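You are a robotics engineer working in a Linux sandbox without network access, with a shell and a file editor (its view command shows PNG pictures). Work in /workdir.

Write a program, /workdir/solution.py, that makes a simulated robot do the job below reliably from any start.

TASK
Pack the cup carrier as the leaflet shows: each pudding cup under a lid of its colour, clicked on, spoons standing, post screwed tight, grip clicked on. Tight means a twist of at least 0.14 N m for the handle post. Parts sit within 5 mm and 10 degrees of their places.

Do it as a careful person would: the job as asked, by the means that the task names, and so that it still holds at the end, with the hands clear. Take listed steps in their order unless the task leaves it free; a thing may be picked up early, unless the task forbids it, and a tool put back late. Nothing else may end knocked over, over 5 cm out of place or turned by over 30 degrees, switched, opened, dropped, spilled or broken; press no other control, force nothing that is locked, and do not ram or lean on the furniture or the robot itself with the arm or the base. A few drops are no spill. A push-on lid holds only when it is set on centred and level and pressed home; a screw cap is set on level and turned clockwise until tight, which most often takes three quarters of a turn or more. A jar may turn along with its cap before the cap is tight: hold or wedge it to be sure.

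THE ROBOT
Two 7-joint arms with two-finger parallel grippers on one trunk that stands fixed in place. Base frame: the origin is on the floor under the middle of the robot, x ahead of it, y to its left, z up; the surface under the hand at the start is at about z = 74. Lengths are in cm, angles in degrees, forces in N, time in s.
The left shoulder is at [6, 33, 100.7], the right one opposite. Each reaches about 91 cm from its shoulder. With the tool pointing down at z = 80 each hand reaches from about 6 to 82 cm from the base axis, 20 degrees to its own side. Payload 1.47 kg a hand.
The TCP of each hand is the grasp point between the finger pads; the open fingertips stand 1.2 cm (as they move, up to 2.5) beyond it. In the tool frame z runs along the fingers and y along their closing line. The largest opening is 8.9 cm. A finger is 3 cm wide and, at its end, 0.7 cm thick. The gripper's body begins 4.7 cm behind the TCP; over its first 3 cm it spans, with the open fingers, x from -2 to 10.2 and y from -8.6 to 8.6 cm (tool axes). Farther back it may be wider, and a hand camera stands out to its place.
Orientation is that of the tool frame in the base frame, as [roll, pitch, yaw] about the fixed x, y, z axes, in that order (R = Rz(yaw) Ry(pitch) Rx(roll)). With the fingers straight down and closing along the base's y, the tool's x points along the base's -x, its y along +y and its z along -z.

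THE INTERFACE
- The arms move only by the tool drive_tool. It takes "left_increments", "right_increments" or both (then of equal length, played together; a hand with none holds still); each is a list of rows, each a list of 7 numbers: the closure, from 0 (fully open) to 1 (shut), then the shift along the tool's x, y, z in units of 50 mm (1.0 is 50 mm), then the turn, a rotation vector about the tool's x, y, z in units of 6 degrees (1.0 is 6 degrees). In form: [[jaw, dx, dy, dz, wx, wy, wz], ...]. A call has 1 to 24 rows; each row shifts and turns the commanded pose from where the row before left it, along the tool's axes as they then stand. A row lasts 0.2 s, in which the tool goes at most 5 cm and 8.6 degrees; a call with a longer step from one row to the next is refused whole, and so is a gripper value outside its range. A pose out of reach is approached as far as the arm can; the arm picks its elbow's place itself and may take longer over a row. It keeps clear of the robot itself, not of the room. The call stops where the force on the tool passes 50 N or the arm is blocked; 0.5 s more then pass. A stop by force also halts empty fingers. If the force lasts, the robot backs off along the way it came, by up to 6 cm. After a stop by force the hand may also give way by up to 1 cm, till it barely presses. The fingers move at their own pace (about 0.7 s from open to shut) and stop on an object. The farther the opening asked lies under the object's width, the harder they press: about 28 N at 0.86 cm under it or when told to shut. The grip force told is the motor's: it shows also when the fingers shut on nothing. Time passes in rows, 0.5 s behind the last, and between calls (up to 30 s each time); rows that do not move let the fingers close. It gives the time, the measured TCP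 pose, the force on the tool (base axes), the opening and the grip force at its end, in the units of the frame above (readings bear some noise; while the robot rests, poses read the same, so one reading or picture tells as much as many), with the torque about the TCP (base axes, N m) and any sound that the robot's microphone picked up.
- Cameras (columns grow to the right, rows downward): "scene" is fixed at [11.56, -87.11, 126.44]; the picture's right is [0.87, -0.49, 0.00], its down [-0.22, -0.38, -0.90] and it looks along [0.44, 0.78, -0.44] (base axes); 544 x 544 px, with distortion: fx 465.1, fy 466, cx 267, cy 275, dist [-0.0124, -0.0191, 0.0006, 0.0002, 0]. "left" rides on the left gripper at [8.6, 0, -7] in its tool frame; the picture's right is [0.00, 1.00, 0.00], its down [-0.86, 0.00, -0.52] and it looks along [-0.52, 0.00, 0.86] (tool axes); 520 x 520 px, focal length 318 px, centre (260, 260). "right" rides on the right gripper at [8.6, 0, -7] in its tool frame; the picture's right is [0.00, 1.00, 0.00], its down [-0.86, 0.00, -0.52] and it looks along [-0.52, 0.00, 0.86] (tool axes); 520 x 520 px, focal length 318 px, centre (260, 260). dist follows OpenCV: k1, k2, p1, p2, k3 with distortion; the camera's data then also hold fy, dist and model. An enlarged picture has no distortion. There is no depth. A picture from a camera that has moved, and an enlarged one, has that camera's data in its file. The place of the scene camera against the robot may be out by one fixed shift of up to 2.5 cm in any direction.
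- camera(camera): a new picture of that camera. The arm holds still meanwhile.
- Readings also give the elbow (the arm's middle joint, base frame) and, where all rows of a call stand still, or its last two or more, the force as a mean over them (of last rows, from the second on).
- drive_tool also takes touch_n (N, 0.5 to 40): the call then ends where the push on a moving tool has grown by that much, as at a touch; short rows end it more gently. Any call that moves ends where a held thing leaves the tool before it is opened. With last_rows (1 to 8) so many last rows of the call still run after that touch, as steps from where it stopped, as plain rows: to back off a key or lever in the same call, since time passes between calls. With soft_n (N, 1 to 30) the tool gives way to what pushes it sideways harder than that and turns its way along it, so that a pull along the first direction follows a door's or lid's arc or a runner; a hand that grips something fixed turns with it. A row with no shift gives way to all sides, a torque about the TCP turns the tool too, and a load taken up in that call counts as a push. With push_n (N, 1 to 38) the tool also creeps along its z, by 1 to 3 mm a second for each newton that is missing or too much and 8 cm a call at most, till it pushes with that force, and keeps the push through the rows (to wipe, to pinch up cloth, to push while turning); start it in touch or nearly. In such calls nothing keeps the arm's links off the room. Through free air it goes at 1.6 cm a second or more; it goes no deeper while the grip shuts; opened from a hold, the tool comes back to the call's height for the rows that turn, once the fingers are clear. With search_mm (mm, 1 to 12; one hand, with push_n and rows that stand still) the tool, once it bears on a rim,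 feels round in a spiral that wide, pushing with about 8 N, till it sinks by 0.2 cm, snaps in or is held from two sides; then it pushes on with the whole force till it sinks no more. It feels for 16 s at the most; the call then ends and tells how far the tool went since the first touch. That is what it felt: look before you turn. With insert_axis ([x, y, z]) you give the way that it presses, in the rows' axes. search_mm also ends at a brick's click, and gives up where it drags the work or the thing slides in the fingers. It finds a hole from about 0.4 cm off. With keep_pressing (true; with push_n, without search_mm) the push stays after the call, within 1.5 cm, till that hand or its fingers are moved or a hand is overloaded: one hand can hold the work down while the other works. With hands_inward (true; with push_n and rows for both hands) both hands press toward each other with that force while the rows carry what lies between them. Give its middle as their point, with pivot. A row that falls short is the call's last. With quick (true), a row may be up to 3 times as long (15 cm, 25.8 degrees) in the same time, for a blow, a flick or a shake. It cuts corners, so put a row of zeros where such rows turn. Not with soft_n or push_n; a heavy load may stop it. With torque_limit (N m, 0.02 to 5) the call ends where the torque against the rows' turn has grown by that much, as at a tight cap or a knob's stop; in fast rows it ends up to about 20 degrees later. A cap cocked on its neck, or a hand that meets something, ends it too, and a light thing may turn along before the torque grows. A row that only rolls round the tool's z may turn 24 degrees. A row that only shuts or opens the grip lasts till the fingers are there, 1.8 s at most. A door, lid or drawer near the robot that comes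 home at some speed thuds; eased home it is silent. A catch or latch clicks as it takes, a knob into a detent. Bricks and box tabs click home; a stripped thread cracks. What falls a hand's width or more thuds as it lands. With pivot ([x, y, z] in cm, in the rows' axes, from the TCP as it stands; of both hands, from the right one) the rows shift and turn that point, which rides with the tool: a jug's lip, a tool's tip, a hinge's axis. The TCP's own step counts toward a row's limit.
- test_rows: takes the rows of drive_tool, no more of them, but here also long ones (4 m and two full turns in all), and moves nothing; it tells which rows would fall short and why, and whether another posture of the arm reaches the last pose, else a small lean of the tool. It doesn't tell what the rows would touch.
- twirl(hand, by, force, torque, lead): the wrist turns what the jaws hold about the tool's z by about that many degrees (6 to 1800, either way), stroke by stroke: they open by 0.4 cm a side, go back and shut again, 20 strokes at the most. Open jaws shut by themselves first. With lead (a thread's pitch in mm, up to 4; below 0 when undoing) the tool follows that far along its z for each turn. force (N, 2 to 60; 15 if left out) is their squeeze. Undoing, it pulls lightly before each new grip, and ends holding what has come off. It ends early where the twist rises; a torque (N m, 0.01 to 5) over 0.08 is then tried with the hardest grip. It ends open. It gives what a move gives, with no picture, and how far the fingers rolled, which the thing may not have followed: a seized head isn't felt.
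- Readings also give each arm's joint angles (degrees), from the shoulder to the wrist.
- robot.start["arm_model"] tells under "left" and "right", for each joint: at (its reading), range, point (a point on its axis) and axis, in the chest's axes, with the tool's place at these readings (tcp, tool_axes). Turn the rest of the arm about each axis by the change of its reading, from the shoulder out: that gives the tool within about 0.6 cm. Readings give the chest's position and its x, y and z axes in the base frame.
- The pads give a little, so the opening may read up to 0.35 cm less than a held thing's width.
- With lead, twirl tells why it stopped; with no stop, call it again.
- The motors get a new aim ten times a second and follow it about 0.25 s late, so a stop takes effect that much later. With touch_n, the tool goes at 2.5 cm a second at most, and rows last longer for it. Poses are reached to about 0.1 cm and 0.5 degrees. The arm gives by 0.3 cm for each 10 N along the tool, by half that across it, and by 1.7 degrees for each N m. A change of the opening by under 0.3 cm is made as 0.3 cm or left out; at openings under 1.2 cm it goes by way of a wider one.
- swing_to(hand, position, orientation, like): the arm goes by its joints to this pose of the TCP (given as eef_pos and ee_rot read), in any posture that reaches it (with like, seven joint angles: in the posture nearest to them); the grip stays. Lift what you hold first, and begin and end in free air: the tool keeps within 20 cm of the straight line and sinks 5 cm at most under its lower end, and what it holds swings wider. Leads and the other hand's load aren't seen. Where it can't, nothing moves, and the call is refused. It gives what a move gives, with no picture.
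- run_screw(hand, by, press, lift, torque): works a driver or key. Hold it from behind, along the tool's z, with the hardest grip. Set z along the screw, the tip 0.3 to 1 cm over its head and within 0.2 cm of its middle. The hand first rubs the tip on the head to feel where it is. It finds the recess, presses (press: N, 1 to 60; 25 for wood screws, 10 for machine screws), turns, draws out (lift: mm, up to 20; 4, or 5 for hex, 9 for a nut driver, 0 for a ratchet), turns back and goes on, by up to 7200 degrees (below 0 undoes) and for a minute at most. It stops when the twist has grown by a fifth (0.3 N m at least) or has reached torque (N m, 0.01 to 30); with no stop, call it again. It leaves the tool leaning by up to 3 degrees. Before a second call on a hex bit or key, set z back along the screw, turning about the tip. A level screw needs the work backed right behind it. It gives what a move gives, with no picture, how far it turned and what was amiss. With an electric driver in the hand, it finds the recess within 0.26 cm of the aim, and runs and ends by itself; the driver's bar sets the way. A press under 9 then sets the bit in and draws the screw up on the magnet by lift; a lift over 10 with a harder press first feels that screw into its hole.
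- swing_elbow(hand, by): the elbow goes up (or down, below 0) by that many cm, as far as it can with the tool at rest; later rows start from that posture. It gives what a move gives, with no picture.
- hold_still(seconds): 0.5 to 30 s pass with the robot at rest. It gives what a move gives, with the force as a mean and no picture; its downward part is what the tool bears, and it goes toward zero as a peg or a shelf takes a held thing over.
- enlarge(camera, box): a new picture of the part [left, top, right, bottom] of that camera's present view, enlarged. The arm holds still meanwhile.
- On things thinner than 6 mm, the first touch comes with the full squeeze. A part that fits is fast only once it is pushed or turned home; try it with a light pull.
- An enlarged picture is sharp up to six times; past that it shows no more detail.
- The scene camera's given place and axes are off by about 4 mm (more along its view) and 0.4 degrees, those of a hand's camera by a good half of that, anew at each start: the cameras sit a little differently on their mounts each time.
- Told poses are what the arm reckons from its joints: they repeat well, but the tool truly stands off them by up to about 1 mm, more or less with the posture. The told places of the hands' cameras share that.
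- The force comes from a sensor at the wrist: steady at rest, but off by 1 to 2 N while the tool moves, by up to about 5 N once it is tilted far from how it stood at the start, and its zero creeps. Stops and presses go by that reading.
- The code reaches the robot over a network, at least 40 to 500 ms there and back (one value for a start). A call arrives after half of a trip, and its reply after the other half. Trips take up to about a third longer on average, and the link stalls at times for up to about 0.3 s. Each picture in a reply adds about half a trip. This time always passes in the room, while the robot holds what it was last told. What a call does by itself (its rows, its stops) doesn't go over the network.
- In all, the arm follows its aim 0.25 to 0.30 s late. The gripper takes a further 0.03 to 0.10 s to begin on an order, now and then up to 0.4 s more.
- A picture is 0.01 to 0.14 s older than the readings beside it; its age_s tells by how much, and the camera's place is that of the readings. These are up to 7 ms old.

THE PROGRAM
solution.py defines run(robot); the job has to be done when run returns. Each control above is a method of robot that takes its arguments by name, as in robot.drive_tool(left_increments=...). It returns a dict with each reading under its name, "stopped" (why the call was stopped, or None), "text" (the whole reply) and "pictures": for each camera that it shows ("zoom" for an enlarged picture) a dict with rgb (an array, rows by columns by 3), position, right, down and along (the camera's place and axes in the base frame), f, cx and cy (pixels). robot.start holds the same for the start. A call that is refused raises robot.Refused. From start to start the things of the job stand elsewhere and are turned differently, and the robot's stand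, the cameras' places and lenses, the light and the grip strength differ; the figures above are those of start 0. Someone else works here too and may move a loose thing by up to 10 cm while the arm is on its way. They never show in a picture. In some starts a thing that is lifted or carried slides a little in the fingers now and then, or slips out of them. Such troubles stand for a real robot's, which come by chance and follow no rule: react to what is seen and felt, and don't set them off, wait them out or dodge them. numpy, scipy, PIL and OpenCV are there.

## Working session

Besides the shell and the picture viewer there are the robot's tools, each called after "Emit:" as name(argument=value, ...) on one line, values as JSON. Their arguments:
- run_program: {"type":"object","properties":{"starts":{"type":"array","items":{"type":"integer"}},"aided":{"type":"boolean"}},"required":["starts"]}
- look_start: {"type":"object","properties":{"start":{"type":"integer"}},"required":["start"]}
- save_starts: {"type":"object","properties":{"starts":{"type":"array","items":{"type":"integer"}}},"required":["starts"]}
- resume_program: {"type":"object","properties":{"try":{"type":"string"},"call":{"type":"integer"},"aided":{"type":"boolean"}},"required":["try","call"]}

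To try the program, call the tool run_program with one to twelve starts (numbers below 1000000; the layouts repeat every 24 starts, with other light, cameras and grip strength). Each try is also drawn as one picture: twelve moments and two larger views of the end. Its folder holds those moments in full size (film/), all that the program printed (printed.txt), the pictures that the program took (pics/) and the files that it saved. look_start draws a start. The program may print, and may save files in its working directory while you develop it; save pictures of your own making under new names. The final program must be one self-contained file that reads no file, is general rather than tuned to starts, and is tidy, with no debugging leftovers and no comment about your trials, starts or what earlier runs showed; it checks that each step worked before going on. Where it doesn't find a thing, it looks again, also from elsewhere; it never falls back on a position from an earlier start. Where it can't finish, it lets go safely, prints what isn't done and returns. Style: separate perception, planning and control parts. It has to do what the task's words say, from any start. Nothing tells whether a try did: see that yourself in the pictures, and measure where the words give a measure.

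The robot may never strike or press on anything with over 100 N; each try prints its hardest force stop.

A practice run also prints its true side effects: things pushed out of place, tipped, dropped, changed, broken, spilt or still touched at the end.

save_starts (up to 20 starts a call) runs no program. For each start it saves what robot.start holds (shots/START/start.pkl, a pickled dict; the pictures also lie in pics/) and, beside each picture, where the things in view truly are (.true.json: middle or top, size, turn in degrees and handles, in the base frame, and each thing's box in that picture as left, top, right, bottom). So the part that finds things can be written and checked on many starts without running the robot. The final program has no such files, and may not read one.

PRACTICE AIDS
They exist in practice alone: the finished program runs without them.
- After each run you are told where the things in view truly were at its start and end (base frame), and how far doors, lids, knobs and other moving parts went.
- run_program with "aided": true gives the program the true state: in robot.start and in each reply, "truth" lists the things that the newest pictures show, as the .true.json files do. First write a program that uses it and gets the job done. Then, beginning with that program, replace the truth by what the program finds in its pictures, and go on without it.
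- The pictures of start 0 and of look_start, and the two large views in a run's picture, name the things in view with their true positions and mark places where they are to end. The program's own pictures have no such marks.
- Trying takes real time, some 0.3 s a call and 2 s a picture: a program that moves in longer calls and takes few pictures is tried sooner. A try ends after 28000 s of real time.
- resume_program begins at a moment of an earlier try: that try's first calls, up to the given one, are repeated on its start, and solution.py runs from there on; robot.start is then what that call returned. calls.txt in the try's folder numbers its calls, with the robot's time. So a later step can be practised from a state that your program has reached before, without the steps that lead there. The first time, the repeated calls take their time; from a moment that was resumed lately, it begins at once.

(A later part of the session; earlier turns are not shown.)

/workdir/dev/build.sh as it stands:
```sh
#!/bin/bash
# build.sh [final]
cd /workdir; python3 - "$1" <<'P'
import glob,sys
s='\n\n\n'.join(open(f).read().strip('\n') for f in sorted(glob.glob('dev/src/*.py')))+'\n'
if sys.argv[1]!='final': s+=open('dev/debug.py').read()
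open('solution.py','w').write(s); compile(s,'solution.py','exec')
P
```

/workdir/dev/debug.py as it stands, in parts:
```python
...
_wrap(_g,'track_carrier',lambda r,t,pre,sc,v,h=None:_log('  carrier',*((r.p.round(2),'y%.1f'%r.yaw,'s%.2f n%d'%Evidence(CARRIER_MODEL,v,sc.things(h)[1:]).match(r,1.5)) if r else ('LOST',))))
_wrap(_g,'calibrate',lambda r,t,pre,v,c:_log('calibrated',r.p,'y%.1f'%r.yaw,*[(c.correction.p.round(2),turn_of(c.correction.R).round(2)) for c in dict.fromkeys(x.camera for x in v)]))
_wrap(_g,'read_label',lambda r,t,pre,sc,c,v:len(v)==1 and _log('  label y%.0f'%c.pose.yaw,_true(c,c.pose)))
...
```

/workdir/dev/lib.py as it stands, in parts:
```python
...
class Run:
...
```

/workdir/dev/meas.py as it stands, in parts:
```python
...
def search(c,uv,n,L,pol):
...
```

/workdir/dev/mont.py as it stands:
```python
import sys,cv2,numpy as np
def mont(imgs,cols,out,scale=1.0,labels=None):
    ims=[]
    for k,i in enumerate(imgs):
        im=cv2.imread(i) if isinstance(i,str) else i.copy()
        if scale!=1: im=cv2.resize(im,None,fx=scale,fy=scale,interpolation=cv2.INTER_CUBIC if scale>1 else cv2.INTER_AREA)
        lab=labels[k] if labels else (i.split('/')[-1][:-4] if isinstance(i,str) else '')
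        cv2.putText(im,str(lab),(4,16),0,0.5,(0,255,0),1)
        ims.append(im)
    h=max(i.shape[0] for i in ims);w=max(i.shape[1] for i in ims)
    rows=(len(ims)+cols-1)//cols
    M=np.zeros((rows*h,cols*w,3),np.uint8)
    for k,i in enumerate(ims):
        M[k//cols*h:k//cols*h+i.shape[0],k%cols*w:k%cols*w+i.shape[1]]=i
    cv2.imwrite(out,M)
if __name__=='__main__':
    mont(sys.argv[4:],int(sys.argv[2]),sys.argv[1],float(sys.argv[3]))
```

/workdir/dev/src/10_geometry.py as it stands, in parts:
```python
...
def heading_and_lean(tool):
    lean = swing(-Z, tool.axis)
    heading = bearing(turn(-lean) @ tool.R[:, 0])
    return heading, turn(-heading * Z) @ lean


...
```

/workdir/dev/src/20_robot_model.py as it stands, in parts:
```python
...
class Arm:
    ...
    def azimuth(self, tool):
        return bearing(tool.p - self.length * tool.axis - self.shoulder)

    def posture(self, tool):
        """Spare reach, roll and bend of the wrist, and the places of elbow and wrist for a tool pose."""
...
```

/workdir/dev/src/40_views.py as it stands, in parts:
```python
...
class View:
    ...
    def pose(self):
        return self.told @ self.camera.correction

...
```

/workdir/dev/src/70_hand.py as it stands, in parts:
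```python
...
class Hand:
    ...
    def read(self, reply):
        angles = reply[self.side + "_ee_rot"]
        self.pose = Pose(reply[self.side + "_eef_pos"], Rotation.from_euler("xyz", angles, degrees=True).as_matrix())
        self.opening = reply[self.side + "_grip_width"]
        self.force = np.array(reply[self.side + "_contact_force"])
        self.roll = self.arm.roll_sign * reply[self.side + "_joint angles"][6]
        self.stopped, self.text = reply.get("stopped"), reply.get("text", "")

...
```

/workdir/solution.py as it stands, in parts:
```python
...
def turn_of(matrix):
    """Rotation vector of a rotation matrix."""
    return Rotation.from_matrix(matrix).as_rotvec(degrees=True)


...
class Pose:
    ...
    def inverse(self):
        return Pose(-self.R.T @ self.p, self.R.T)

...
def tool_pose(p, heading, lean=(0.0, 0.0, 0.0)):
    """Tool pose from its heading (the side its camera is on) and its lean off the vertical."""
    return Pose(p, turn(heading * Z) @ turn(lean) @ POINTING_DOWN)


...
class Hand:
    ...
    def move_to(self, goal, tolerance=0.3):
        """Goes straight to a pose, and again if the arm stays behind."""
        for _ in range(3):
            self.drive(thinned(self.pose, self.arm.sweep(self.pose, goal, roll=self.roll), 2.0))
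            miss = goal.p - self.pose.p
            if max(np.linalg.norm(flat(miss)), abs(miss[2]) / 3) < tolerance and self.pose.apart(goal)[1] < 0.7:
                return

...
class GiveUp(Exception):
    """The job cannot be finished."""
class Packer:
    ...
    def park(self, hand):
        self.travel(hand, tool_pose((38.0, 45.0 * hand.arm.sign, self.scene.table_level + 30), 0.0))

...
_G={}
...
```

```bash
cd /workdir/dev; ls -la ../runs/016_start10/*.pkl; cat > j.py <<'E'
from lib import *
R=Run(sys.argv[1]); a,b=map(int,sys.argv[2:4]); np.set_printoptions(precision=0)
for n,c in enumerate(R.calls):
    if n and a<=n<=b and c[0]!='camera':
        side=c[1].get('hand') or [k for k in c[1] if 'incr' in k][0].split('_')[0]; h=R.hands[side]; h.read(c[2]); P=h.arm.posture(h.pose); hd,l=heading_and_lean(h.pose)
        print(n,side[0],h.pose.p,'h%.0f l%.0f'%(hd,l[1]),'q',np.array(c[2][side+'_joint angles']),'elb',np.array(c[2][side+'_elbow'])-P.elbow,'az%.0f roll%.0f/%.0f'%(h.arm.azimuth(h.pose),P.roll,h.roll))
E
python3 j.py 016_start10 1 60
```

```text
-rw-r--r-- 1 agent agent 115572 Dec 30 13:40 ../runs/016_start10/calls.pkl
-rw-r--r-- 1 agent agent  20300 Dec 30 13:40 ../runs/016_start10/snaps.pkl
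1 l [ 40.  34. 106.] h-86 l-0 q [ 14. -29. -11. 128.  -5.  80. -81.] elb [ 0.  3. -0.] az1 roll-87/-81
2 l [ 38.  45. 104.] h-0 l0 q [ -9. -27.  -9. 130.  -4.  77. -16.] elb [-1.  2. -0.] az20 roll-21/-16
3 r [ 45.  -9. 109.] h85 l-17 q [ 40. -11. -14. 112.  12.  70. -62.] elb [ 1. -1. -0.] az24 roll64/62
4 r [ 52.  -8. 107.] h0 l-31 q [ 23. -10.  10. 121. -21.  44.  45.] elb [-0.  1.  0.] az37 roll-45/-45
6 r [59. -3. 85.] h-0 l0 q [23. 34.  8. 89. -5. 57. 33.] elb [ 1. -1. -0.] az29 roll-30/-33
7 r [59. -3. 81.] h-0 l0 q [23. 38.  8. 91. -6. 52. 33.] elb [ 1. -2. -0.] az29 roll-30/-33
8 r [59. -3. 86.] h-0 l-1 q [23. 33.  8. 90. -6. 57. 33.] elb [ 1. -1. -0.] az30 roll-30/-33
9 r [66. -7. 95.] h-90 l0 q [ 28.  41.  -9.  62.   6.  77. 111.] elb [-1.  1. -0.] az23 roll-113/-111
11 r [70.  1. 93.] h45 l-15 q [ 17.  46.  17.  62.  -8.  59. -14.] elb [ 1. -2. -0.] az26 roll20/14
13 r [63.  0. 95.] h135 l-0 q [ 14.  45.  30.  59. -21.  81. -96.] elb [ 2. -4. -1.] az30 roll105/96
15 r [ 62.  -5. 101.] h64 l-16 q [  4.  23.  25.  86.   1.  60. -39.] elb [ 1. -3. -0.] az22 roll45/39
16 r [ 62.  -9. 107.] h0 l-31 q [ 12.   5.  15. 105. -22.  44.  39.] elb [ 0. -1.  0.] az29 roll-36/-39
18 r [ 61. -25. 107.] h-0 l-31 q [  4.  -6.   6. 118.  -8.  37.  15.] elb [-0.  0.  0.] az11 roll-15/-15
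20 r [ 61. -42. 107.] h0 l-31 q [ -2.  -6.  -8. 118.   8.  37. -15.] elb [-0. -0.  0.] az-12 roll15/15
22 r [ 45. -42. 107.] h0 l-31 q [ -8. -38.  -7. 144.   5.  43. -17.] elb [-1. -3. -0.] az-18 roll22/17
24 r [ 46. -25. 107.] h-0 l-31 q [ -4. -39.  16. 145.   6.  43.   8.] elb [-1.  6. -0.] az17 roll-20/-8
26 r [ 46.  -9. 107.] h-0 l-31 q [ -7. -28.  39. 131.   2.  45.  32.] elb [-5.  8. -1.] az42 roll-50/-32
28 r [ 38. -45. 104.] h0 l-0 q [-13. -27.  -6. 130.  -3.  76. -18.] elb [-1. -2.  0.] az-21 roll21/18
29 l [55. -9. 93.] h30 l-31 q [ 26.  38.  35.  82. -55.  73. 105.] elb [ 5.  4. -1.] az-52 roll95/105
31 l [70. -7. 93.] h-45 l-15 q [ 12.  63.  50.  43. -43.  72.  -1.] elb [ 3.  4. -2.] az-31 roll-16/-1
33 l [66.  1. 95.] h90 l-0 q [ 14.  53.  34.  47. -27.  86. 128.] elb [ 2.  3. -1.] az-28 roll118/128
35 l [ 62.   3. 107.] h0 l-31 q [-13.  16.  53.  96. -39.  53.  54.] elb [ 3.  4. -1.] az-35 roll43/54
37 l [ 62.  19. 107.] h0 l-31 q [-33.  -4.  48. 115.  -8.  38.  21.] elb [-0. -2. -0.] az-18 roll23/21
39 l [ 62.  36. 107.] h0 l-31 q [-35.  -8.  30. 119.  10.  36. -10.] elb [ 0. -2. -0.] az4 roll-5/-10
41 l [ 46.  36. 107.] h0 l-31 q [-30. -42.  20. 144.  26.  47. -25.] elb [ 2. -8. -1.] az7 roll-8/-25
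43 l [ 46.  19. 107.] h-0 l-31 q [-27. -46.  41. 140.  30.  48.  -2.] elb [ -4. -16.  -4.] az-27 roll32/-2
45 l [ 45.   3. 107.] h-0 l-31 q [-35. -42.  64. 124.  28.  50.  18.] elb [-11. -15.  -6.] az-48 roll57/18
47 l [ 48. -11.  87.] h-75 l0 q [-98. -42. 132.  87.  33.  66. -47.] elb [-7. -7. -3.] az-47 roll-28/-47
49 l [42. -1. 82.] h-60 l-45 q [ -98.  -13.  142.  138.  130.   22. -137.] elb [-8. -3.  2.] az-34 roll3/-137
51 l [ 48. -20.  87.] h-90 l0 q [-108.  -55.  141.   59.   32.   75.  -52.] elb [-5. -4. -2.] az-52 roll-38/-52
53 l [ 42. -10.  82.] h-60 l-45 q [ -90.  -25.  142.  126.  130.   19. -125.] elb [-9. -5.  1.] az-45 roll5/-125
55 l [81. 26. 91.] h60 l-45 q [-136.  -84.   92.   48.   46.   69.   62.] elb [-2. -8. -8.] az-19 roll91/62
57 l [81. 45. 89.] h-56 l-45 q [-175.  -84.   91.   50.  129.  101.  -96.] elb [ 3. -7. -7.] az22 roll-93/-96
58 l [ 38.  45. 104.] h-0 l0 q [-129.  -87.   45.  123.   59.  125.  -83.] elb [ 29. -17. -23.] az21 roll-21/-83
```

```bash
cd /workdir/dev; ./build.sh; cat >> ../solution.py <<'E'
def _exp(s):
    R=s.left.robot; h=s.left
    def say(tag,r):
        h.read(r); print(tag,'t%.1f'%r['clock'],h.pose.p.round(1),np.round(r['left_joint angles']),np.round(r['left_elbow']),[l for l in r['text'].split('\n') if not l.startswith(('left_','right_','chest','clock','truth','  ','{','['))],file=_G['f'],flush=True)
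    def go(p,hd,l):
        try: h.move_to(tool_pose(p,hd,l*Y))
        except Trouble as e: print(e,file=_G['f'])
        say('go',R.hold_still(seconds=.5))
    def test(p,hd,l):
        c=h.pose.inverse()@tool_pose(p,hd,l*Y); r=R.test_rows(left_increments=[[0,*(c.p/5).tolist(),*(turn_of(c.R)/6).tolist()]]); print('test',{k:v for k,v in r.items() if k!='truth'},file=_G['f'],flush=True)
    def sw(like):
        e=Rotation.from_matrix(h.pose.R).as_euler('xyz',degrees=True).tolist()
        try: say('swing',R.swing_to(hand='left',position=h.pose.p.tolist(),orientation=e,like=like))
        except R.Refused as e: print('refused',e,file=_G['f'])
    s.park(s.right); s.hands=[s.left,s.right]
    test((60,20,100),0,0); test((100,20,100),0,0); test((30,-30,100),0,0)
    for p in ((62,3,107),(62,36,107),(46,36,107),(45,3,107)): go(p,0,-31)
    say('elbow',R.swing_elbow(hand='left',by=30))
    sw([48,-20,0,130,0,45,55])
    for p in ((62,3,107),(62,36,107),(46,36,107),(45,3,107)): go(p,0,-31)
    go((48,-11,95),-75,0); say('elbow',R.swing_elbow(hand='left',by=30))
    go((46,-1,95),-60,-45); go((48,-5,100),0,0)
    sw([42,15,0,95,0,70,42])
    raise GiveUp('enough')
Packer.pack=_exp
E
```

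```text
(no output)
```

Emit:
run_program(starts=[10], aided=true)

```text
start 10: the program ran to its end; ended at 83 s after 35 calls; force stops 0; side effects: none; picture: runs/017_start10/film.png
truly, at the start (base frame, cm): yellow pudding cup middle [68.0, 17.1, 78.1], turned 2.0 degrees; teal sundae spoon middle [75.0, 34.0, 81.1], turned -90.0 degrees; pink pudding cup middle [49.8, 4.7, 78.1], turned 117.0 degrees; teal sundae spoon middle [75.0, 29.7, 81.1], turned -90.0 degrees; brown pudding cup middle [51.4, 23.6, 78.1], turned 45.0 degrees; teal sundae spoon middle [75.0, 25.4, 81.1], turned -90.0 degrees; brown pudding cup middle [60.6, 25.4, 78.1], turned -11.0 degrees; teal sundae spoon middle [75.0, 21.1, 81.1], turned -90.0 degrees; yellow pudding cup middle [86.3, 34.8, 76.3], turned -100.0 degrees; teal sundae spoon middle [75.0, 16.8, 81.1], turned -90.0 degrees; pink pudding cup middle [57.3, 35.3, 78.1], turned -163.0 degrees; teal sundae spoon middle [75.0, 12.5, 81.1], turned -90.0 degrees; yellow cup lid middle [52.9, -31.1, 76.4], turned 103.0 degrees; pink cup lid middle [47.8, -11.4, 76.1], turned -112.0 degrees; brown cup lid middle [62.5, -23.3, 76.4], turned 8.0 degrees; brown cup lid middle [73.3, -44.1, 76.0], turned -109.0 degrees
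truly, at the end (base frame, cm): yellow pudding cup middle [68.0, 17.1, 78.1], turned 2.0 degrees; teal sundae spoon middle [75.0, 34.0, 81.1], turned -90.0 degrees; pink pudding cup middle [49.8, 4.7, 78.1], turned 117.0 degrees; teal sundae spoon middle [75.0, 29.7, 81.1], turned -90.0 degrees; brown pudding cup middle [51.4, 23.6, 78.1], turned 45.0 degrees; teal sundae spoon middle [75.0, 25.4, 81.1], turned -90.0 degrees; brown pudding cup middle [60.6, 25.4, 78.1], turned -11.0 degrees; teal sundae spoon middle [75.0, 21.1, 81.1], turned -90.0 degrees; yellow pudding cup middle [86.3, 34.8, 76.3], turned -100.0 degrees; teal sundae spoon middle [75.0, 16.8, 81.1], turned -90.0 degrees; pink pudding cup middle [57.3, 35.3, 78.1], turned -163.0 degrees; teal sundae spoon middle [75.0, 12.5, 81.1], turned -90.0 degrees; yellow cup lid middle [52.9, -31.1, 76.4], turned 103.0 degrees; pink cup lid middle [47.8, -11.4, 76.1], turned -112.0 degrees; brown cup lid middle [62.5, -23.3, 76.4], turned 8.0 degrees; brown cup lid middle [73.3, -44.1, 76.0], turned -109.0 degrees
Stopped: enough. Not done: all of it.
```

```bash
cut -c1-520 /workdir/runs/017_start10/log.txt
```

```text
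   5     ! every row is in reach
test {'stopped': None, 'text': 'every row is in reach', 'every row is in reach': '', 'pictures': {}}
   6     ! left hand would fall short: row 1 (row 1: the arm is stretched; short by 29.0 cm and 0.0 degrees; no clear posture reaches the last pose from here)
test {'stopped': None, 'text': 'left hand would fall short: row 1 (row 1: the arm is stretched; short by 29.0 cm and 0.0 degrees; no clear posture reaches the last pose from here)', 'left hand would fall short': 'row 1 (row 1: the arm is stretched; short by 29.0 cm and 0.0 degrees; no clear posture reaches the last pose from here)', 'pictures': {}}
   7     ! every row is in reach
test {'stopped': None, 'text': 'every row is in reach', 'every row is in reach': '', 'pictures': {}}
go t22.9 [ 62.    3.1 107. ] [ 10.  12.  25.  96. -29.  49.  48.] [ 16.  29. 128.] []
go t29.1 [ 62.1  35.9 107. ] [ -8.  -6.   5. 119.   4.  36.  -6.] [  8.  33. 130.] []
go t33.1 [ 46.1  36.  107.1] [ -9. -38.   3. 145.   8.  43. -11.] [ -8.  30. 127.] []
go t39.5 [ 45.1   3.1 107. ] [-15. -26.  52. 125.   1.  46.  38.] [ -2.  26. 129.] []
  17     ! left hand out of reach, approached as far as the arm can: row 1
elbow t40.9 [ 45.    3.2 106.9] [  9. -17.  33. 125. -15.  48.  50.] [  1.  31. 130.] ['left hand out of reach, approached as far as the arm can: row 1']
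swing t42.0 [ 45.    3.1 106.9] [ 26. -15.  17. 124. -22.  49.  55.] [  3.  33. 130.] []
go t46.2 [ 62.1   3.  107.1] [ 21.  12.  13.  96. -26.  48.  46.] [ 16.  28. 128.] []
go t52.6 [ 62.   36.1 107. ] [  3.  -6.  -6. 119.   2.  36.  -5.] [  8.  34. 130.] []
go t56.6 [ 46.  36. 107.] [  0. -39.  -5. 146.  -1.  42.  -4.] [ -8.  34. 127.] []
go t63.0 [ 45.2   3.1 106.8] [ -2. -20.  42. 124.  -9.  47.  46.] [  0.  29. 130.] []
go t67.7 [ 48. -11.  95.] [ 18.  34.  39.  81. -22.  73. -16.] [ 24.  24. 123.] []
  29     ! left hand out of reach, approached as far as the arm can: row 1
elbow t68.8 [ 48. -11.  95.] [ 24.  31.  30.  81. -16.  72. -20.] [ 22.  23. 123.] ['left hand out of reach, approached as far as the arm can: row 1']
go t72.2 [46.  -1.1 95. ] [  4.  -5.  38. 137.  79.  15. -90.] [  8.  30. 130.] []
go t76.8 [ 48.   -4.9 100. ] [  2.  25.  51.  88. -20.  76.  55.] [ 21.  29. 126.] []
swing t78.7 [ 48.  -5. 100.] [42. 18.  0. 89. -0. 73. 42.] [ 16.  24. 127.] []
  34 PRINT Stopped: enough. Not done: all of it.
  35 END clock 82.5 real 60 cpu 1
```

```bash
cd /workdir/runs; grep -n -B7 -A3 "stopped" 015_start4/log.txt | grep -v "touch" | cut -d- -f2- | cut -c1-200 | head -30; echo; awk '$1>=395' 015_start0/log.txt | cut -c1-170 | head -42
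```

```text
 236   forget brown cup[65.6 26.8 78.1] t0 y4 s0.00
 236 SURVEY [6, 6, 6, 1, 1] seated 4 2s grip[ 65.3 -55.9  75.3] t88 y-105 s0.60 LYING
 239   track brown cup[61.3 20.1 78.1] t0 y14 s0.99 moved [-0.03 -0.02  0.  ]   [err [ 0.02 -0.06  0.01] tilt 0 yawerr 0]
 239   label y14  [err [ 0.02 -0.06  0.01] tilt 0 yawerr 0]
 239 PLAN brown cup[61.3 20.1 78.1] t0 y14 s0.99 left w5.1/6.8 c0.0 h-15 l-12 -> brown cup at [-4.5, -8.0] h-29 l-12 2s clock 491
 241   track brown cup[61.2 20.1 78.1] t0 y14 s0.94 moved [-0.08 -0.04  0.  ]   [err [-0.06 -0.1   0.01] tilt 0 yawerr 0]
 243   feel short -0.04 lateral [-0.01 -0.09] F [-0.1  0.6 -0.3]
94: 246     ! stopped in row 5 (left hand): the held thing left the tool; the commanded pose is now the measured one
 246 PRINT Looking again: the brown cup slipped from the fingers.
 271   carrier [ 60.99 -13.07  75.58] y-0.0 s0.90 n3365
 271   forget brown cup[61.2 20.1 78.1] t0 y14 s0.94
-
 456   feel short -0.03 lateral [0.04 0.  ] F [-0.1 -0.2 -0.1]
 460   load shift [-0.09  0.04 -0.  ] rot [ 0. -0.  0.] s0.12 n82  [no truth]
 460   carrier [ 60.91 -12.98  75.61] y-0.2 s0.82 n109
 460   track brown cup[65.4 -4.9 78.9] t0 y-3 s1.00 moved [-0.05  0.06 -0.  ]   [err [-0.09 -0.04  0.01] tilt 0 yawerr -1]
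 463   feel short 0.81 lateral [ 0.01 -0.01] F [0.  0.1 0.3]
 468   track brown lid[65.2 -5.4 81.6] t0 y-0 s0.51 moved [ 0.04 -0.28 -0.  ]   [err [-0.07  0.12 -0.38] tilt 10 yawerr 86]
 470   feel short 1.38 lateral [ 0.12 -0.03] F [-0.1 -0.2  0.2]
197: 471     ! heard: snap | stopped in row 7 (right hand): the force on the tool passed its limit at 92 N (the readings are from after the stop); the commanded pose is now the measured one
 472   press_home True
 472   finish True off [-0.18 -0.44 -0.  ]
 472 PLAN brown lid[ 44.9 -52.2  76.4] t0 y-0 s0.79 right w5.5/7.2 c0.0 h-60 l0 -> brown lid at [-4.5, -8.0] h-60 l0 0s clock 885
-
 581   track brown lid[ 56.5 -21.   81.6] t0 y45 s0.90 moved [ 0.    0.01 -0.  ]   [err [-0.06 -0.02 -0.02] tilt 0 yawerr 113]
 581   finish True off [-0.01 -0.02 -0.05]
 581 PLAN spoon[69.9 11.  81.2] t0 y-0 s0.97 left w0.8/3.2 c0.0 h-90 l0 -> spoon at [-7.29, 4.0] h-90 l0 0s clock 1029
 584   track spoon[69.9 11.  81.2] t0 y-0 s0.97 moved [0. 0. 0.]   [err [-0.05 -0.09  0.05] tilt 0 yawerr 0]
 586   feel short -0.02 lateral [-0.02 -0.04] F [-0.1  0.3  0. ]
 589     ! left hand out of reach, approached as far as the arm can: row 8 (row 8: joint 1 at its end (1 is at the shoulder); short by 0.7 cm and 0.0 degrees)

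 396   load shift [-0.21  0.03 -0.  ] rot [ 0.3 -0.1  0.1] s0.98 n93  [err [-0.03  0.17 -0.06] tilt 0 yawerr 0]
 396   carrier [61.04 -7.88 75.56] y0.2 s0.76 n173
 401   feel short 0.72 lateral [ 0.02 -0.04] F [-0.2 -1.1  0.4]
 404   track spoon[53.7 -3.9 81.9] t0 y0 s0.96 moved [0. 0. 0.]   [err [-0.09  0.08  0.02] tilt 0 yawerr 0]
 404   finish True off [-0.03 -0.02  0.  ]
 404 PLAN spoon[70.  11.8 81.1] t0 y0 s0.98 left w0.8/3.2 c0.0 h-90 l0 -> spoon at [0.0, 12.2] h-90 l0 0s clock 722
 406   track spoon[70.  11.8 81.1] t0 y0 s0.98 moved [0. 0. 0.]   [err [0.02 0.01 0.03] tilt 0 yawerr 0]
 409   feel short -0.06 lateral [-0.09 -0.05] F [-0.5 -1.   0.2]
 413   load shift [-0.23  0.04 -0.  ] rot [-0. -0.  0.] s0.79 n98  [err [ 0.03  0.22 -0.09] tilt 0 yawerr 15]
 413   carrier [61.09 -7.85 75.56] y0.4 s0.73 n103
 418   feel short 2.72 lateral [0.03 0.03] F [-0.4 -1.   0.3]
 421   load shift [-0.02 -0.04 -0.  ] rot [-0.1  0.  -0. ] s0.79 n85  [err [-0.05  0.27 -0.15] tilt 1 yawerr 15]
 421   carrier [61.12 -7.87 75.57] y0.4 s0.75 n102
 425   feel short 2.74 lateral [ 0.01 -0.  ] F [-0.4 -0.9  0.3]
 428   load shift [0.03 0.   0.  ] rot [-0.  0. -0.] s0.78 n86  [err [-0.02  0.25 -0.08] tilt 1 yawerr 14]
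 428   carrier [61.13 -7.91 75.57] y0.4 s0.76 n101
 433   feel short 2.82 lateral [ 0.02 -0.02] F [-0.6 -0.5  0.2]
 436   load shift [-0.03  0.05  0.  ] rot [-0.1 -0.  -0. ] s0.81 n98  [err [-0.02  0.25 -0.07] tilt 0 yawerr 14]
 436   carrier [61.07 -7.89 75.57] y0.3 s0.74 n101
 441   feel short 2.73 lateral [0.04 0.08] F [ 0.1 -0.7  0.4]
 444   load shift [-0.01 -0.06 -0.  ] rot [0.2 0.  0.1] s0.76 n84  [err [ 0.01  0.26 -0.07] tilt 1 yawerr 13]
 444   carrier [61.11 -7.9  75.57] y0.3 s0.75 n103
 448   feel short 0.66 lateral [0.05 0.04] F [-0.5 -1.3  0.9]
 451   track spoon[61.   4.3 81.9] t0 y0 s0.98 moved [0. 0. 0.]   [err [-0.1   0.02  0.01] tilt 0 yawerr 13]
 451   finish True off [-0.04  0.02 -0.01]
 451 PLAN spoon[70.  24.7 81.1] t0 y0 s0.96 left w0.8/3.2 c0.0 h90 l12 -> spoon at [7.29, 4.0] h90 l12 0s clock 774
 454   track spoon[70.  24.7 81.1] t0 y0 s0.96 moved [0. 0. 0.]   [err [-0.02 -0.01  0.03] tilt 0 yawerr 0]
 456   feel short -0.08 lateral [-0.06  0.  ] F [-0.6 -1.1  0. ]
 460   load shift [-0.06  0.07 -0.  ] rot [-0.2 -0.  -0. ] s0.91 n115  [err [ 0.1  -0.14 -0.02] tilt 0 yawerr 0]
 460   carrier [61.14 -7.95 75.57] y0.1 s0.75 n165
 465   feel short 0.70 lateral [ 0.05 -0.06] F [-0.1 -1.6  0.4]
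 468   track spoon[68.4 -3.9 81.9] t0 y0 s0.96 moved [0. 0. 0.]   [err [0.08 0.04 0.02] tilt 0 yawerr 0]
 468   finish True off [-0.05  0.08  0.01]
 468 PLAN spoon[70.   7.5 81.1] t0 y0 s0.97 right w2.2/3.9 c0.6 h0 l-18 -> spoon at [7.29, -4.0] h0 l-18 0s clock 804
 471   track spoon[70.   7.5 81.1] t0 y0 s0.97 moved [0. 0. 0.]   [err [0.03 0.01 0.03] tilt 0 yawerr 0]
 473   feel short 0.05 lateral [-0.05  0.01] F [0.3 0.4 0. ]
 477   load shift [-0.09  0.01 -0.  ] rot [ 0.1 -0.1  0.2] s0.88 n65  [err [-0.01  0.02 -0.08] tilt 1 yawerr 0]
 477   carrier [61.08 -7.98 75.57] y0.1 s0.73 n146
 480   feel short 0.66 lateral [ 0.07 -0.01] F [0.4 0.3 0.7]
 483   track spoon[ 68.4 -11.9  81.9] t0 y-0 s0.97 moved [0. 0. 0.]   [err [0.14 0.06 0.02] tilt 0 yawerr 0]
 483   finish True off [0.06 0.02 0.  ]
 483 PLAN spoon[70.  29.  81.1] t0 y0 s0.93 left w0.8/3.2 c0.0 h90 l24 -> spoon at [0.0, -12.2] h90 l24 0s clock 831
```

```bash
cd /workdir/dev; cat > st.py <<'E'
import re,glob,sys,numpy as np,collections
np.set_printoptions(precision=2,suppress=True)
D=collections.defaultdict(list); F=lambda s:np.array(s.split(),float)
for f in sorted(glob.glob('/workdir/runs/%s_*/log.txt'%sys.argv[1])):
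    k=f.split('start')[1].split('/')[0]; first=False
    for l in open(f):
        m=re.search(r'PLAN (?:(\w+) )?(\w+)\[.* w([\d.]+)/.* h(-?\d+) l(-?\d+) \d+s',l)
        if m: col,kind,w,h=m[1],m[2],m[3],np.radians(float(m[4])); first=True; ly='LYING' in l
        m=re.search(r'load shift \[(.*?)\] rot \[(.*?)\] s([\d.]+) n(\d+)(?:\s+\[err \[(.*?)\] tilt (\d+) yawerr (-?\d+))?',l)
        if m and first:
            first=False; s=float(m[3])
            if not m[5] or s<.6: print('low',k,l.strip()[:130],col,kind); continue
            e=F(m[5]); e=np.array([e[0]*np.cos(h)+e[1]*np.sin(h),e[0]*np.sin(h)-e[1]*np.cos(h),-e[2]]); sh=F(m[1])
            if abs(e).max()>.35 or abs(sh).max()>.4: print('big',k,l.strip()[:130],col,kind); continue
            D[kind,w,ly].append([*(e-sh),*e,s])
        m=re.search(r'label y.*yawerr (-?\d+)',l)
        if m: D['label',re.search(r'(\w+) cup',prev)[1] if 'cup[' in prev else '?',0].append([abs(int(m[1]))])
        prev=l
for k,v in sorted(D.items()):
    v=np.array(v)
    if k[0]=='label': print(k,len(v),np.percentile(v,[50,75,90,97,100]))
    else: print(k,len(v),'prior',v[:,:3].mean(0),v[:,:3].std(0),'fit',v[:,3:6].mean(0),v[:,3:6].std(0),'s',np.percentile(v[:,6],[5,50]))
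E
python3 st.py 015 | cut -c1-175
```

```text
low 0 269   load shift [-0.02  0.06  0.  ] rot [-0.   0.1 -0. ] s1.00 n92  [no truth] yellow lid
low 0 321   load shift [0.01 0.06 0.  ] rot [ 0.  0. -0.] s0.55 n92  [err [ 0.03 -0.04  0.04] tilt 0 yawerr -117] brown lid
low 0 340   load shift [-0.07  0.1   0.06] rot [-0.   2.2 -0. ] s0.98 n94  [no truth] pink lid
low 1 332   load shift [-0.08 -0.1   0.  ] rot [-0.   0.1 -0. ] s1.00 n91  [no truth] pink lid
low 1 350   load shift [-0.   -0.16  0.01] rot [ 0.   2.3 -0. ] s1.00 n93  [no truth] yellow lid
low 2 185   load shift [0.01 0.03 0.01] rot [ 0.   0.2 -0. ] s0.99 n88  [no truth] pink lid
low 2 203   load shift [-0.11  0.08  0.01] rot [-0.1  0.1  0. ] s0.96 n92  [no truth] yellow lid
low 2 426   load shift [0.01 0.06 0.  ] rot [-0. -0. -0.] s0.74 n164 None post
low 2 447   load shift [-0.12  0.09  0.04] rot [-0.   0.9  0.2] s0.95 n66 None grip
low 4 389   load shift [-0.07  0.03  0.01] rot [-0.   0.1  0. ] s1.00 n94  [no truth] pink lid
low 4 423   load shift [-0.11  0.08  0.01] rot [-0.   0.2  0. ] s0.99 n93  [no truth] yellow lid
low 4 460   load shift [-0.09  0.04 -0.  ] rot [ 0. -0.  0.] s0.12 n82  [no truth] brown lid
low 4 480   load shift [-0.04  0.38 -0.  ] rot [ 0. -0. -0.] s0.41 n83  [err [-0.02  0.03  0.23] tilt 16 yawerr 113] brown lid
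big 5 128   load shift [ 0.13 -0.11 -0.44] rot [-0.   0.6  0. ] s1.00 n93  [err [-0.03  0.26  0.4 ] tilt 1 yawerr -2] pink cup
big 5 218   load shift [ 0.37 -0.13 -0.46] rot [0.1 0.7 0. ] s1.00 n91  [err [-0.02  0.22  0.4 ] tilt 0 yawerr -2] yellow cup
low 6 517   load shift [-0.02 -0.07  0.12] rot [-0.   1.1 -0. ] s0.99 n89  [no truth] pink lid
low 6 644   load shift [-0.1   0.05  0.21] rot [ 0.   1.7 -0. ] s0.99 n94  [no truth] yellow lid
big 6 740   load shift [-0.28  0.16  0.62] rot [ 0.  -2.6  0. ] s0.85 n66  [err [-0.18  0.03 -0.68] tilt 1 yawerr 0] None spoon
big 6 887   load shift [-0.44  0.15  1.41] rot [ 0.3 -3.7  0.1] s0.90 n62  [err [-0.47 -0.13 -1.53] tilt 1 yawerr -3] None spoon
big 6 1151   load shift [-0.17  0.15  0.55] rot [-0.2 -1.2 -0.1] s0.85 n73  [err [ 0.12 -0.04 -0.57] tilt 4 yawerr -9] None spoon
big 6 1243   load shift [-0.38  0.09  1.32] rot [ 0.2 -2.5  0. ] s0.87 n67  [err [-0.39 -0.04 -1.34] tilt 1 yawerr -9] None spoon
big 6 1296   load shift [-0.06  0.14 -0.  ] rot [0.2 0.  0.1] s0.76 n75  [err [-0.41 -0.08 -0.01] tilt 4 yawerr -10] None spoon
big 6 1310   load shift [ 0.    0.14 -0.  ] rot [0.1 0.  0. ] s0.83 n72  [err [-0.52 -0.13 -0.09] tilt 4 yawerr -10] None spoon
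big 6 1326   load shift [-0.04  0.17 -0.  ] rot [0.2 0.  0.1] s0.80 n75  [err [-0.5  -0.12 -0.02] tilt 4 yawerr -11] None spoon
big 6 1342   load shift [ 0.01  0.19 -0.  ] rot [-0.  0. -0.] s0.73 n75  [err [-0.46 -0.14 -0.11] tilt 3 yawerr -14] None spoon
big 6 1365   load shift [0.02 0.15 0.  ] rot [0.1 0.  0. ] s0.81 n75  [err [-0.53 -0.06 -0.03] tilt 4 yawerr -12] None spoon
big 6 1382   load shift [0.   0.19 0.  ] rot [0.1 0.  0.1] s0.78 n76  [err [-0.51 -0.08  0.02] tilt 4 yawerr -12] None spoon
big 6 1396   load shift [0.04 0.14 0.  ] rot [0. 0. 0.] s0.80 n74  [err [-0.51 -0.11 -0.05] tilt 3 yawerr -11] None spoon
big 6 1411   load shift [0.03 0.14 0.  ] rot [0.1 0.  0. ] s0.80 n74  [err [-0.44 -0.14 -0.09] tilt 3 yawerr -11] None spoon
big 6 1425   load shift [0.01 0.18 0.  ] rot [0.2 0.  0.1] s0.80 n76  [err [-0.46 -0.12 -0.01] tilt 3 yawerr -10] None spoon
big 6 1441   load shift [-0.02  0.17 -0.  ] rot [0.2 0.  0.1] s0.76 n75  [err [-0.48 -0.1   0.01] tilt 4 yawerr -11] None spoon
big 6 1457   load shift [-0.04  0.12 -0.  ] rot [ 0.1 -0.   0.1] s0.84 n74  [err [-0.47 -0.11 -0.01] tilt 5 yawerr -11] None spoon
big 6 1473   load shift [ 0.01  0.15 -0.  ] rot [0.1 0.  0. ] s0.81 n73  [err [-0.58 -0.12 -0.05] tilt 4 yawerr -11] None spoon
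big 6 1489   load shift [-0.01  0.15 -0.  ] rot [0.1 0.  0. ] s0.81 n75  [err [-0.47 -0.07  0.01] tilt 4 yawerr -11] None spoon
big 6 1505   load shift [-0.05  0.18 -0.  ] rot [0.1 0.  0.1] s0.80 n75  [err [-0.53 -0.05  0.05] tilt 5 yawerr -11] None spoon
big 6 1520   load shift [0.01 0.16 0.  ] rot [0.2 0.  0.1] s0.81 n74  [err [-0.52 -0.11  0.01] tilt 4 yawerr -10] None spoon
big 6 1536   load shift [-0.03  0.17  0.  ] rot [ 0.2 -0.   0.1] s0.78 n74  [err [-0.49 -0.09 -0.03] tilt 4 yawerr -8] None spoon
big 6 1550   load shift [0.02 0.16 0.  ] rot [0.2 0.  0.1] s0.78 n74  [err [-0.43 -0.08 -0.01] tilt 4 yawerr -8] None spoon
big 6 1564   load shift [0.02 0.18 0.  ] rot [0.2 0.  0.1] s0.83 n76  [err [-0.47 -0.1  -0.06] tilt 4 yawerr -10] None spoon
big 6 1578   load shift [-0.01  0.19  0.  ] rot [0.2 0.  0.1] s0.80 n75  [err [-0.51 -0.12 -0.08] tilt 4 yawerr -10] None spoon
big 6 1594   load shift [-0.    0.18  0.  ] rot [0.2 0.  0.1] s0.76 n76  [err [-0.43 -0.1   0.03] tilt 4 yawerr -11] None spoon
big 6 1608   load shift [-0.02  0.14  0.  ] rot [0.2 0.  0.1] s0.77 n75  [err [-0.49 -0.08  0.05] tilt 4 yawerr -11] None spoon
big 6 1622   load shift [-0.    0.18  0.  ] rot [0.1 0.  0. ] s0.83 n76  [err [-0.48 -0.1   0.01] tilt 4 yawerr -11] None spoon
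big 6 1637   load shift [-0.05  0.17 -0.  ] rot [0.1 0.  0. ] s0.76 n76  [err [-0.49 -0.06 -0.03] tilt 4 yawerr -11] None spoon
big 6 1651   load shift [-0.01  0.16  0.  ] rot [0.2 0.  0.1] s0.77 n75  [err [-0.53 -0.07  0.06] tilt 4 yawerr -11] None spoon
big 6 1666   load shift [-0.03  0.19 -0.  ] rot [0.2 0.  0. ] s0.83 n76  [err [-0.51 -0.09  0.03] tilt 4 yawerr -10] None spoon
big 6 1680   load shift [-0.02  0.1   0.  ] rot [0.2 0.  0.1] s0.71 n73  [err [-0.4  -0.06  0.03] tilt 4 yawerr -11] None spoon
big 6 1696   load shift [0.07 0.17 0.  ] rot [0.1 0.  0. ] s0.80 n75  [err [-0.53 -0.09 -0.13] tilt 3 yawerr -11] None spoon
big 6 1710   load shift [0.01 0.18 0.  ] rot [ 0.2 -0.   0.1] s0.75 n76  [err [-0.43 -0.08  0.02] tilt 5 yawerr -9] None spoon
big 6 1724   load shift [0.02 0.15 0.  ] rot [0.1 0.  0. ] s0.82 n77  [err [-0.46 -0.05  0.01] tilt 4 yawerr -11] None spoon
big 6 1740   load shift [-0.04  0.16 -0.  ] rot [0.1 0.  0. ] s0.79 n75  [err [-0.62 -0.13 -0.24] tilt 4 yawerr -11] None spoon
big 6 1756   load shift [-0.04  0.15 -0.  ] rot [0.1 0.  0. ] s0.84 n76  [err [-0.43 -0.08  0.05] tilt 4 yawerr -12] None spoon
big 6 1770   load shift [0.04 0.19 0.  ] rot [0.1 0.  0. ] s0.79 n77  [err [-0.49 -0.08  0.04] tilt 4 yawerr -11] None spoon
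big 6 1784   load shift [-0.01  0.19  0.  ] rot [0.1 0.  0. ] s0.80 n75  [err [-0.48 -0.15 -0.01] tilt 4 yawerr -11] None spoon
big 6 1800   load shift [-0.06  0.14 -0.  ] rot [0.2 0.  0.1] s0.79 n73  [err [-0.51 -0.07 -0.07] tilt 4 yawerr -10] None spoon
big 6 1816   load shift [0.01 0.16 0.  ] rot [0.2 0.  0.1] s0.77 n75  [err [-0.47 -0.16 -0.02] tilt 4 yawerr -11] None spoon
big 7 254   load shift [-0.39 -0.01  0.59] rot [ 0.  -0.6  0.2] s0.88 n86  [err [-0.08  0.06  0.05] tilt 2 yawerr 5] pink cup
low 7 287   load shift [-0.1   0.11  0.01] rot [-0.   0.2 -0. ] s1.00 n92  [no truth] pink lid
low 7 321   load shift [-0.07  0.14  0.  ] rot [-0.   0.1 -0. ] s0.90 n93  [no truth] yellow lid
low 8 282   load shift [-0.04 -0.06  0.01] rot [0.  0.2 0. ] s0.92 n89  [no truth] pink lid
low 8 354   load shift [ 0.11 -0.07  0.  ] rot [ 0.  0. -0.] s0.23 n93  [err [0.03 0.02 0.03] tilt 0 yawerr -90] brown lid
low 8 391   load shift [ 0.05 -0.11  0.01] rot [-0.  0.  0.] s0.94 n93  [no truth] yellow lid
low 9 182   load shift [-0.01  0.05  0.01] rot [ 0.   0.1 -0. ] s0.90 n92  [no truth] pink lid
low 9 216   load shift [0.04 0.06 0.01] rot [ 0.   0.2 -0. ] s0.99 n93  [no truth] yellow lid
big 9 329   load shift [-0.34 -0.04  0.26] rot [-0.4 -0.7 -0.3] s1.00 n49  [err [ 0.06  0.22 -0.49] tilt 1 yawerr 0] None spoon
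big 9 350   load shift [-0.09  0.1   0.32] rot [-0. -1. -0.] s0.99 n112  [err [ 0.14 -0.28 -0.42] tilt 1 yawerr 0] None spoon
big 9 418   load shift [-0.08  0.    0.31] rot [ 0.3 -0.6  0.1] s0.93 n95  [err [-0.19  0.04 -0.44] tilt 0 yawerr 0] None spoon
big 9 449   load shift [-0.1   0.    0.33] rot [-0.1 -1.8 -0. ] s0.93 n81  [err [ 0.02 -0.04 -0.4 ] tilt 0 yawerr 0] None spoon
big 9 485   load shift [-0.07 -0.01  0.41] rot [-0.2 -2.8 -0.1] s0.72 n76  [err [ 0.05 -0.01 -0.44] tilt 1 yawerr 2] None spoon
big 9 499   load shift [-0.38 -0.07  0.64] rot [ 0.4 -0.4  0.2] s0.96 n85  [err [-0.25 -0.01 -0.8 ] tilt 1 yawerr 2] None spoon
big 9 653   load shift [-0.22  0.01  0.54] rot [-0.1 -2.  -0. ] s0.97 n78  [err [-0.18 -0.12 -0.69] tilt 2 yawerr 4] None spoon
big 9 675   load shift [-0.88  0.04  0.68] rot [-0.1  0.6 -0.1] s0.73 n26  [err [-0.03 -0.23 -1.17] tilt 1 yawerr 5] None spoon
low 9 690   load shift [-0.01  0.09  0.  ] rot [ 0.4 -0.1 -0. ] s0.75 n169 None post
low 9 708   load shift [0.01 0.1  0.12] rot [-0.   1.8 -0.1] s0.96 n67 None grip
('cup', '5.1', False) 91 prior [-0.02 -0.    0.03] [0.12 0.08 0.07] fit [-0.03  0.03  0.  ] [0.1  0.1  0.09] s [0.76 0.94]
('cup', '5.1', True) 7 prior [ 0.03  0.02 -0.05] [0.13 0.13 0.08] fit [ 0.03  0.08 -0.07] [0.14 0.07 0.09] s [0.83 0.99]
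('label', 'brown', 0) 90 [  4.   116.75 159.4  171.66 178.  ]
('label', 'pink', 0) 54 [1.   1.   2.   3.41 5.  ]
('label', 'yellow', 0) 63 [2.   3.   4.   5.14 6.  ]
('lid', '5.5', False) 26 prior [-0.01 -0.03  0.05] [0.08 0.05 0.06] fit [-0.06  0.01  0.08] [0.07 0.1  0.06] s [0.71 0.97]
('lid', '5.5', True) 4 prior [ 0.07 -0.02  0.06] [0.06 0.05 0.04] fit [-0.04  0.06  0.12] [0.03 0.08 0.07] s [0.65 0.97]
('spoon', '0.8', False) 53 prior [-0.02 -0.03  0.01] [0.11 0.05 0.05] fit [-0.07  0.07  0.02] [0.12 0.08 0.07] s [0.71 0.9 ]
('spoon', '2.2', False) 8 prior [-0.    0.01  0.05] [0.08 0.08 0.09] fit [-0.01  0.07  0.05] [0.07 0.07 0.09] s [0.8  0.86]
```

```bash
cd /workdir/runs; grep -h calibrated 015_start{0,1,2,3,4,5,6,7,8,9,10,11}/log.txt | sed 's/array//g; s/[(),]//g; s/  */ /g; s/calibrated//' | cut -c1-120; grep PLAN 015_start6/log.txt | grep spoon | sed -n '5,9p;12,14p' | cut -c1-150; awk '$1>=120 && $1<=137' 015_start5/log.txt | cut -c1-150; awk '$1>=150 && $1<=200' 015_start11/log.txt | cut -c1-150 | head -12
```

```text
 46  [61.04 -8.02 75.58] y0.1 [ 0.02 0.26 -0.35] [-0.11 -0.61 -0.15] [0.18 0.13 0.27] [0.15 0.06 0.06]
 46  [65.91 -2.99 75.53] y0.1 [-0.02 -0.04 -0.41] [0.14 0.12 0.05] [0.03 0.17 0.19] [-0.19 -0.3 0.04]
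 46  [61.03 2.05 75.63] y0.1 [ 0.09 0.08 -0.35] [ 0.04 -0.13 -0.05] [-0.03 -0.12 0.46] [ 0.29 0.13 -0.04]
 46  [66.03 -8.02 75.57] y-0.0 [-0.14 -0.18 -0.09] [-0.19 -0.02 0.07] [ 0.15 -0.04 -0.26] [ 0.13 0.27 -0.01]
 46  [ 60.96 -13.06 75.6 ] y-0.0 [ 0.04 0.12 -0.2 ] [-0. 0. -0.08] [-0.19 -0.06 0.19] [0.27 0.12 0.07]
 46  [60.95 2.1 75.57] y-0.0 [-0.01 0.34 -0.46] [ 0.49 -0.18 -0.12] [0.02 0.07 0.07] [0.31 0.42 0.05]
 46  [65.93 -7.96 75.6 ] y0.1 [0.07 0.44 0.09] [ 0.42 -0.05 -0.31] [ 0.36 -0.01 -0.78] [-0.2 -0.63 -0.03]
 46  [ 61.1 -18.01 75.57] y0.0 [ 0.09 0.27 -0.03] [-0.03 -0.24 -0.24] [ 0.09 -0.11 -0.02] [-0.35 0.27 -0.33]
 46  [66.01 -7.92 75.59] y0.0 [-0.07 -0.05 0.07] [ 0.01 0.27 -0.01] [0.16 0.02 0.02] [ 0.09 0.02 -0.07]
 46  [66.01 -8.04 75.5 ] y-0.0 [ 0.11 -0.23 -0.3 ] [ 0.35 -0.18 -0.06] [ 0.23 -0.16 0.27] [0.11 0.29 0.23]
 46  [66.03 -2.96 75.59] y-0.1 [-0.1 0.17 0.04] [-0.09 0.3 -0.16] [-0.09 -0.26 0.18] [-0.47 -0.39 0.23]
 46  [65.98 -8.06 75.57] y-0.0 [0.13 0.08 0.26] [ 0.13 -0.02 0.01] [-0.1 0.12 0.22] [0.05 0.07 0.06]
 732 PLAN spoon[74.9 20.4 81.2] t0 y0 s0.98 left w0.8/3.2 c0.0 h-90 l-6 -> stop [75. 16. 76.] t0 h-30 l-6 1s clock 1211
 747 PLAN spoon[74.9 16.1 81.2] t0 y60 s0.98 left w2.2/3.9 c0.6 h60 l-30 -> spoon at [7.29, -4.0] h0 l-30 0s clock 1234
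 763 PLAN spoon[74.9 24.7 81.2] t0 y0 s0.98 left w0.8/3.2 c0.0 h90 l0 -> stop [75. 29. 76.] t0 h30 l0 2s clock 1258
 777 PLAN spoon[74.9 29.  81.2] t0 y-60 s0.98 left w0.8/3.2 c0.0 h30 l-6 -> stop [75. 16. 76.] t0 h-0 l-6 3s clock 1283
 793 PLAN spoon[74.9 16.1 81.2] t0 y-90 s0.98 left w0.8/3.2 c0.0 h-0 l-6 -> stop [75. 16. 76.] t0 h-0 l-6 1s clock 1304
 841 PLAN spoon[74.9 16.1 81.2] t0 y-90 s0.98 left w0.8/3.2 c0.0 h0 l-6 -> stop [75. 16. 76.] t0 h-0 l-6 1s clock 1360
 857 PLAN spoon[74.9 16.1 81.2] t0 y-90 s0.98 left w0.8/3.2 c0.0 h0 l-6 -> stop [75. 16. 76.] t0 h-0 l-6 1s clock 1378
 879 PLAN spoon[74.9 16.1 81.2] t0 y-90 s0.98 left w0.8/3.2 c0.0 h0 l-6 -> stop [75. 16. 76.] t0 h-0 l-6 1s clock 1403
 120   carrier [61.    2.14 75.6 ] y0.3 s0.69 n4608
 120 SURVEY [6, 6, 6, 1, 1] seated 0 2s pink lid[ 44.3 -37.   76.1] t15 y-0 s0.96 LYING; yellow lid[42.9 -0.9 76.1] t33 y148 s0.83 LYING; yellow cup[8
 120 PLAN pink cup[46.3 22.  78.1] t0 y-0 s0.93 right w5.1/6.8 c0.0 h0 l0 -> pink cup at [4.5, -8.0] h0 l0 0s clock 249
 122   track pink cup[46.3 22.  78.1] t0 y-0 s0.57 moved [-0.03 -0.01  0.  ]   [err [-0.13  0.16 -0.02] tilt 0 yawerr -2]
 124   feel short -0.06 lateral [-0.04 -0.02] F [ 0.2  0.3 -0.5]
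 128   load shift [ 0.13 -0.11 -0.44] rot [-0.   0.6  0. ] s1.00 n93  [err [-0.03  0.26  0.4 ] tilt 1 yawerr -2]
 128   carrier LOST
 133   feel short -0.02 lateral [0.03 0.04] F [-0.1  0.   0.1]
 136   track pink cup[65.6 -5.9 78.9] t0 y-0 s0.00 moved [ 0.03 -0.12 -0.  ] FAILED  [no truth]
 136 PRINT Looking again: the pink cup did not stay where it was put.
 152   track brown cup[ 61.6 -16.1  78.9] t0 y-0 s0.94 moved [ 0.08  0.03 -0.  ]   [err [-0.02 -0.1  -0.02] tilt 0 yawerr -166]
 152   label y152  [err [-0.02 -0.1  -0.02] tilt 0 yawerr -14]
 154   track brown cup[ 61.6 -16.1  78.9] t0 y152 s1.00 moved [ 0. -0. -0.]   [err [-0.02 -0.1  -0.02] tilt 0 yawerr -14]
 154   label y158  [err [-0.02 -0.1  -0.02] tilt 0 yawerr -8]
 154   finish False off [0.12 0.01 0.01]
 154 PLAN brown cup[ 61.6 -16.1  78.9] t0 y158 s1.00 right w5.1/6.8 c0.0 h75 l0 -> brown cup at [-4.5, -8.0] h-83 l0 0s clock 352
 156   track brown cup[ 61.6 -15.9  78.9] t0 y158 s0.33 moved [ 0.04  0.17 -0.  ] FAILED  [err [ 0.02  0.07 -0.02] tilt 0 yawerr -8]
 156 PRINT Looking again: the brown cup is not where it was.
 181   carrier [65.97 -8.09 75.57] y-0.0 s0.91 n3257
 181 SURVEY [6, 6, 6, 1, 1] seated 3 2s grip[ 74.5 -44.4  77.1] t0 y-6 s0.77; brown cup[59.9 37.5 76.3] t83 y115 s0.95 LYING
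 181 PLAN brown cup[ 61.6 -15.9  78.9] t0 y158 s0.33 right w5.1/6.8 c0.0 h75 l0 -> brown cup at [-4.5, -8.0] h-83 l0 0s clock 401
 184   track brown cup[ 61.7 -15.9  78.9] t0 y158 s0.32 moved [ 0.04  0.02 -0.  ] FAILED  [err [ 0.05  0.08 -0.02] tilt 0 yawerr -8]
```

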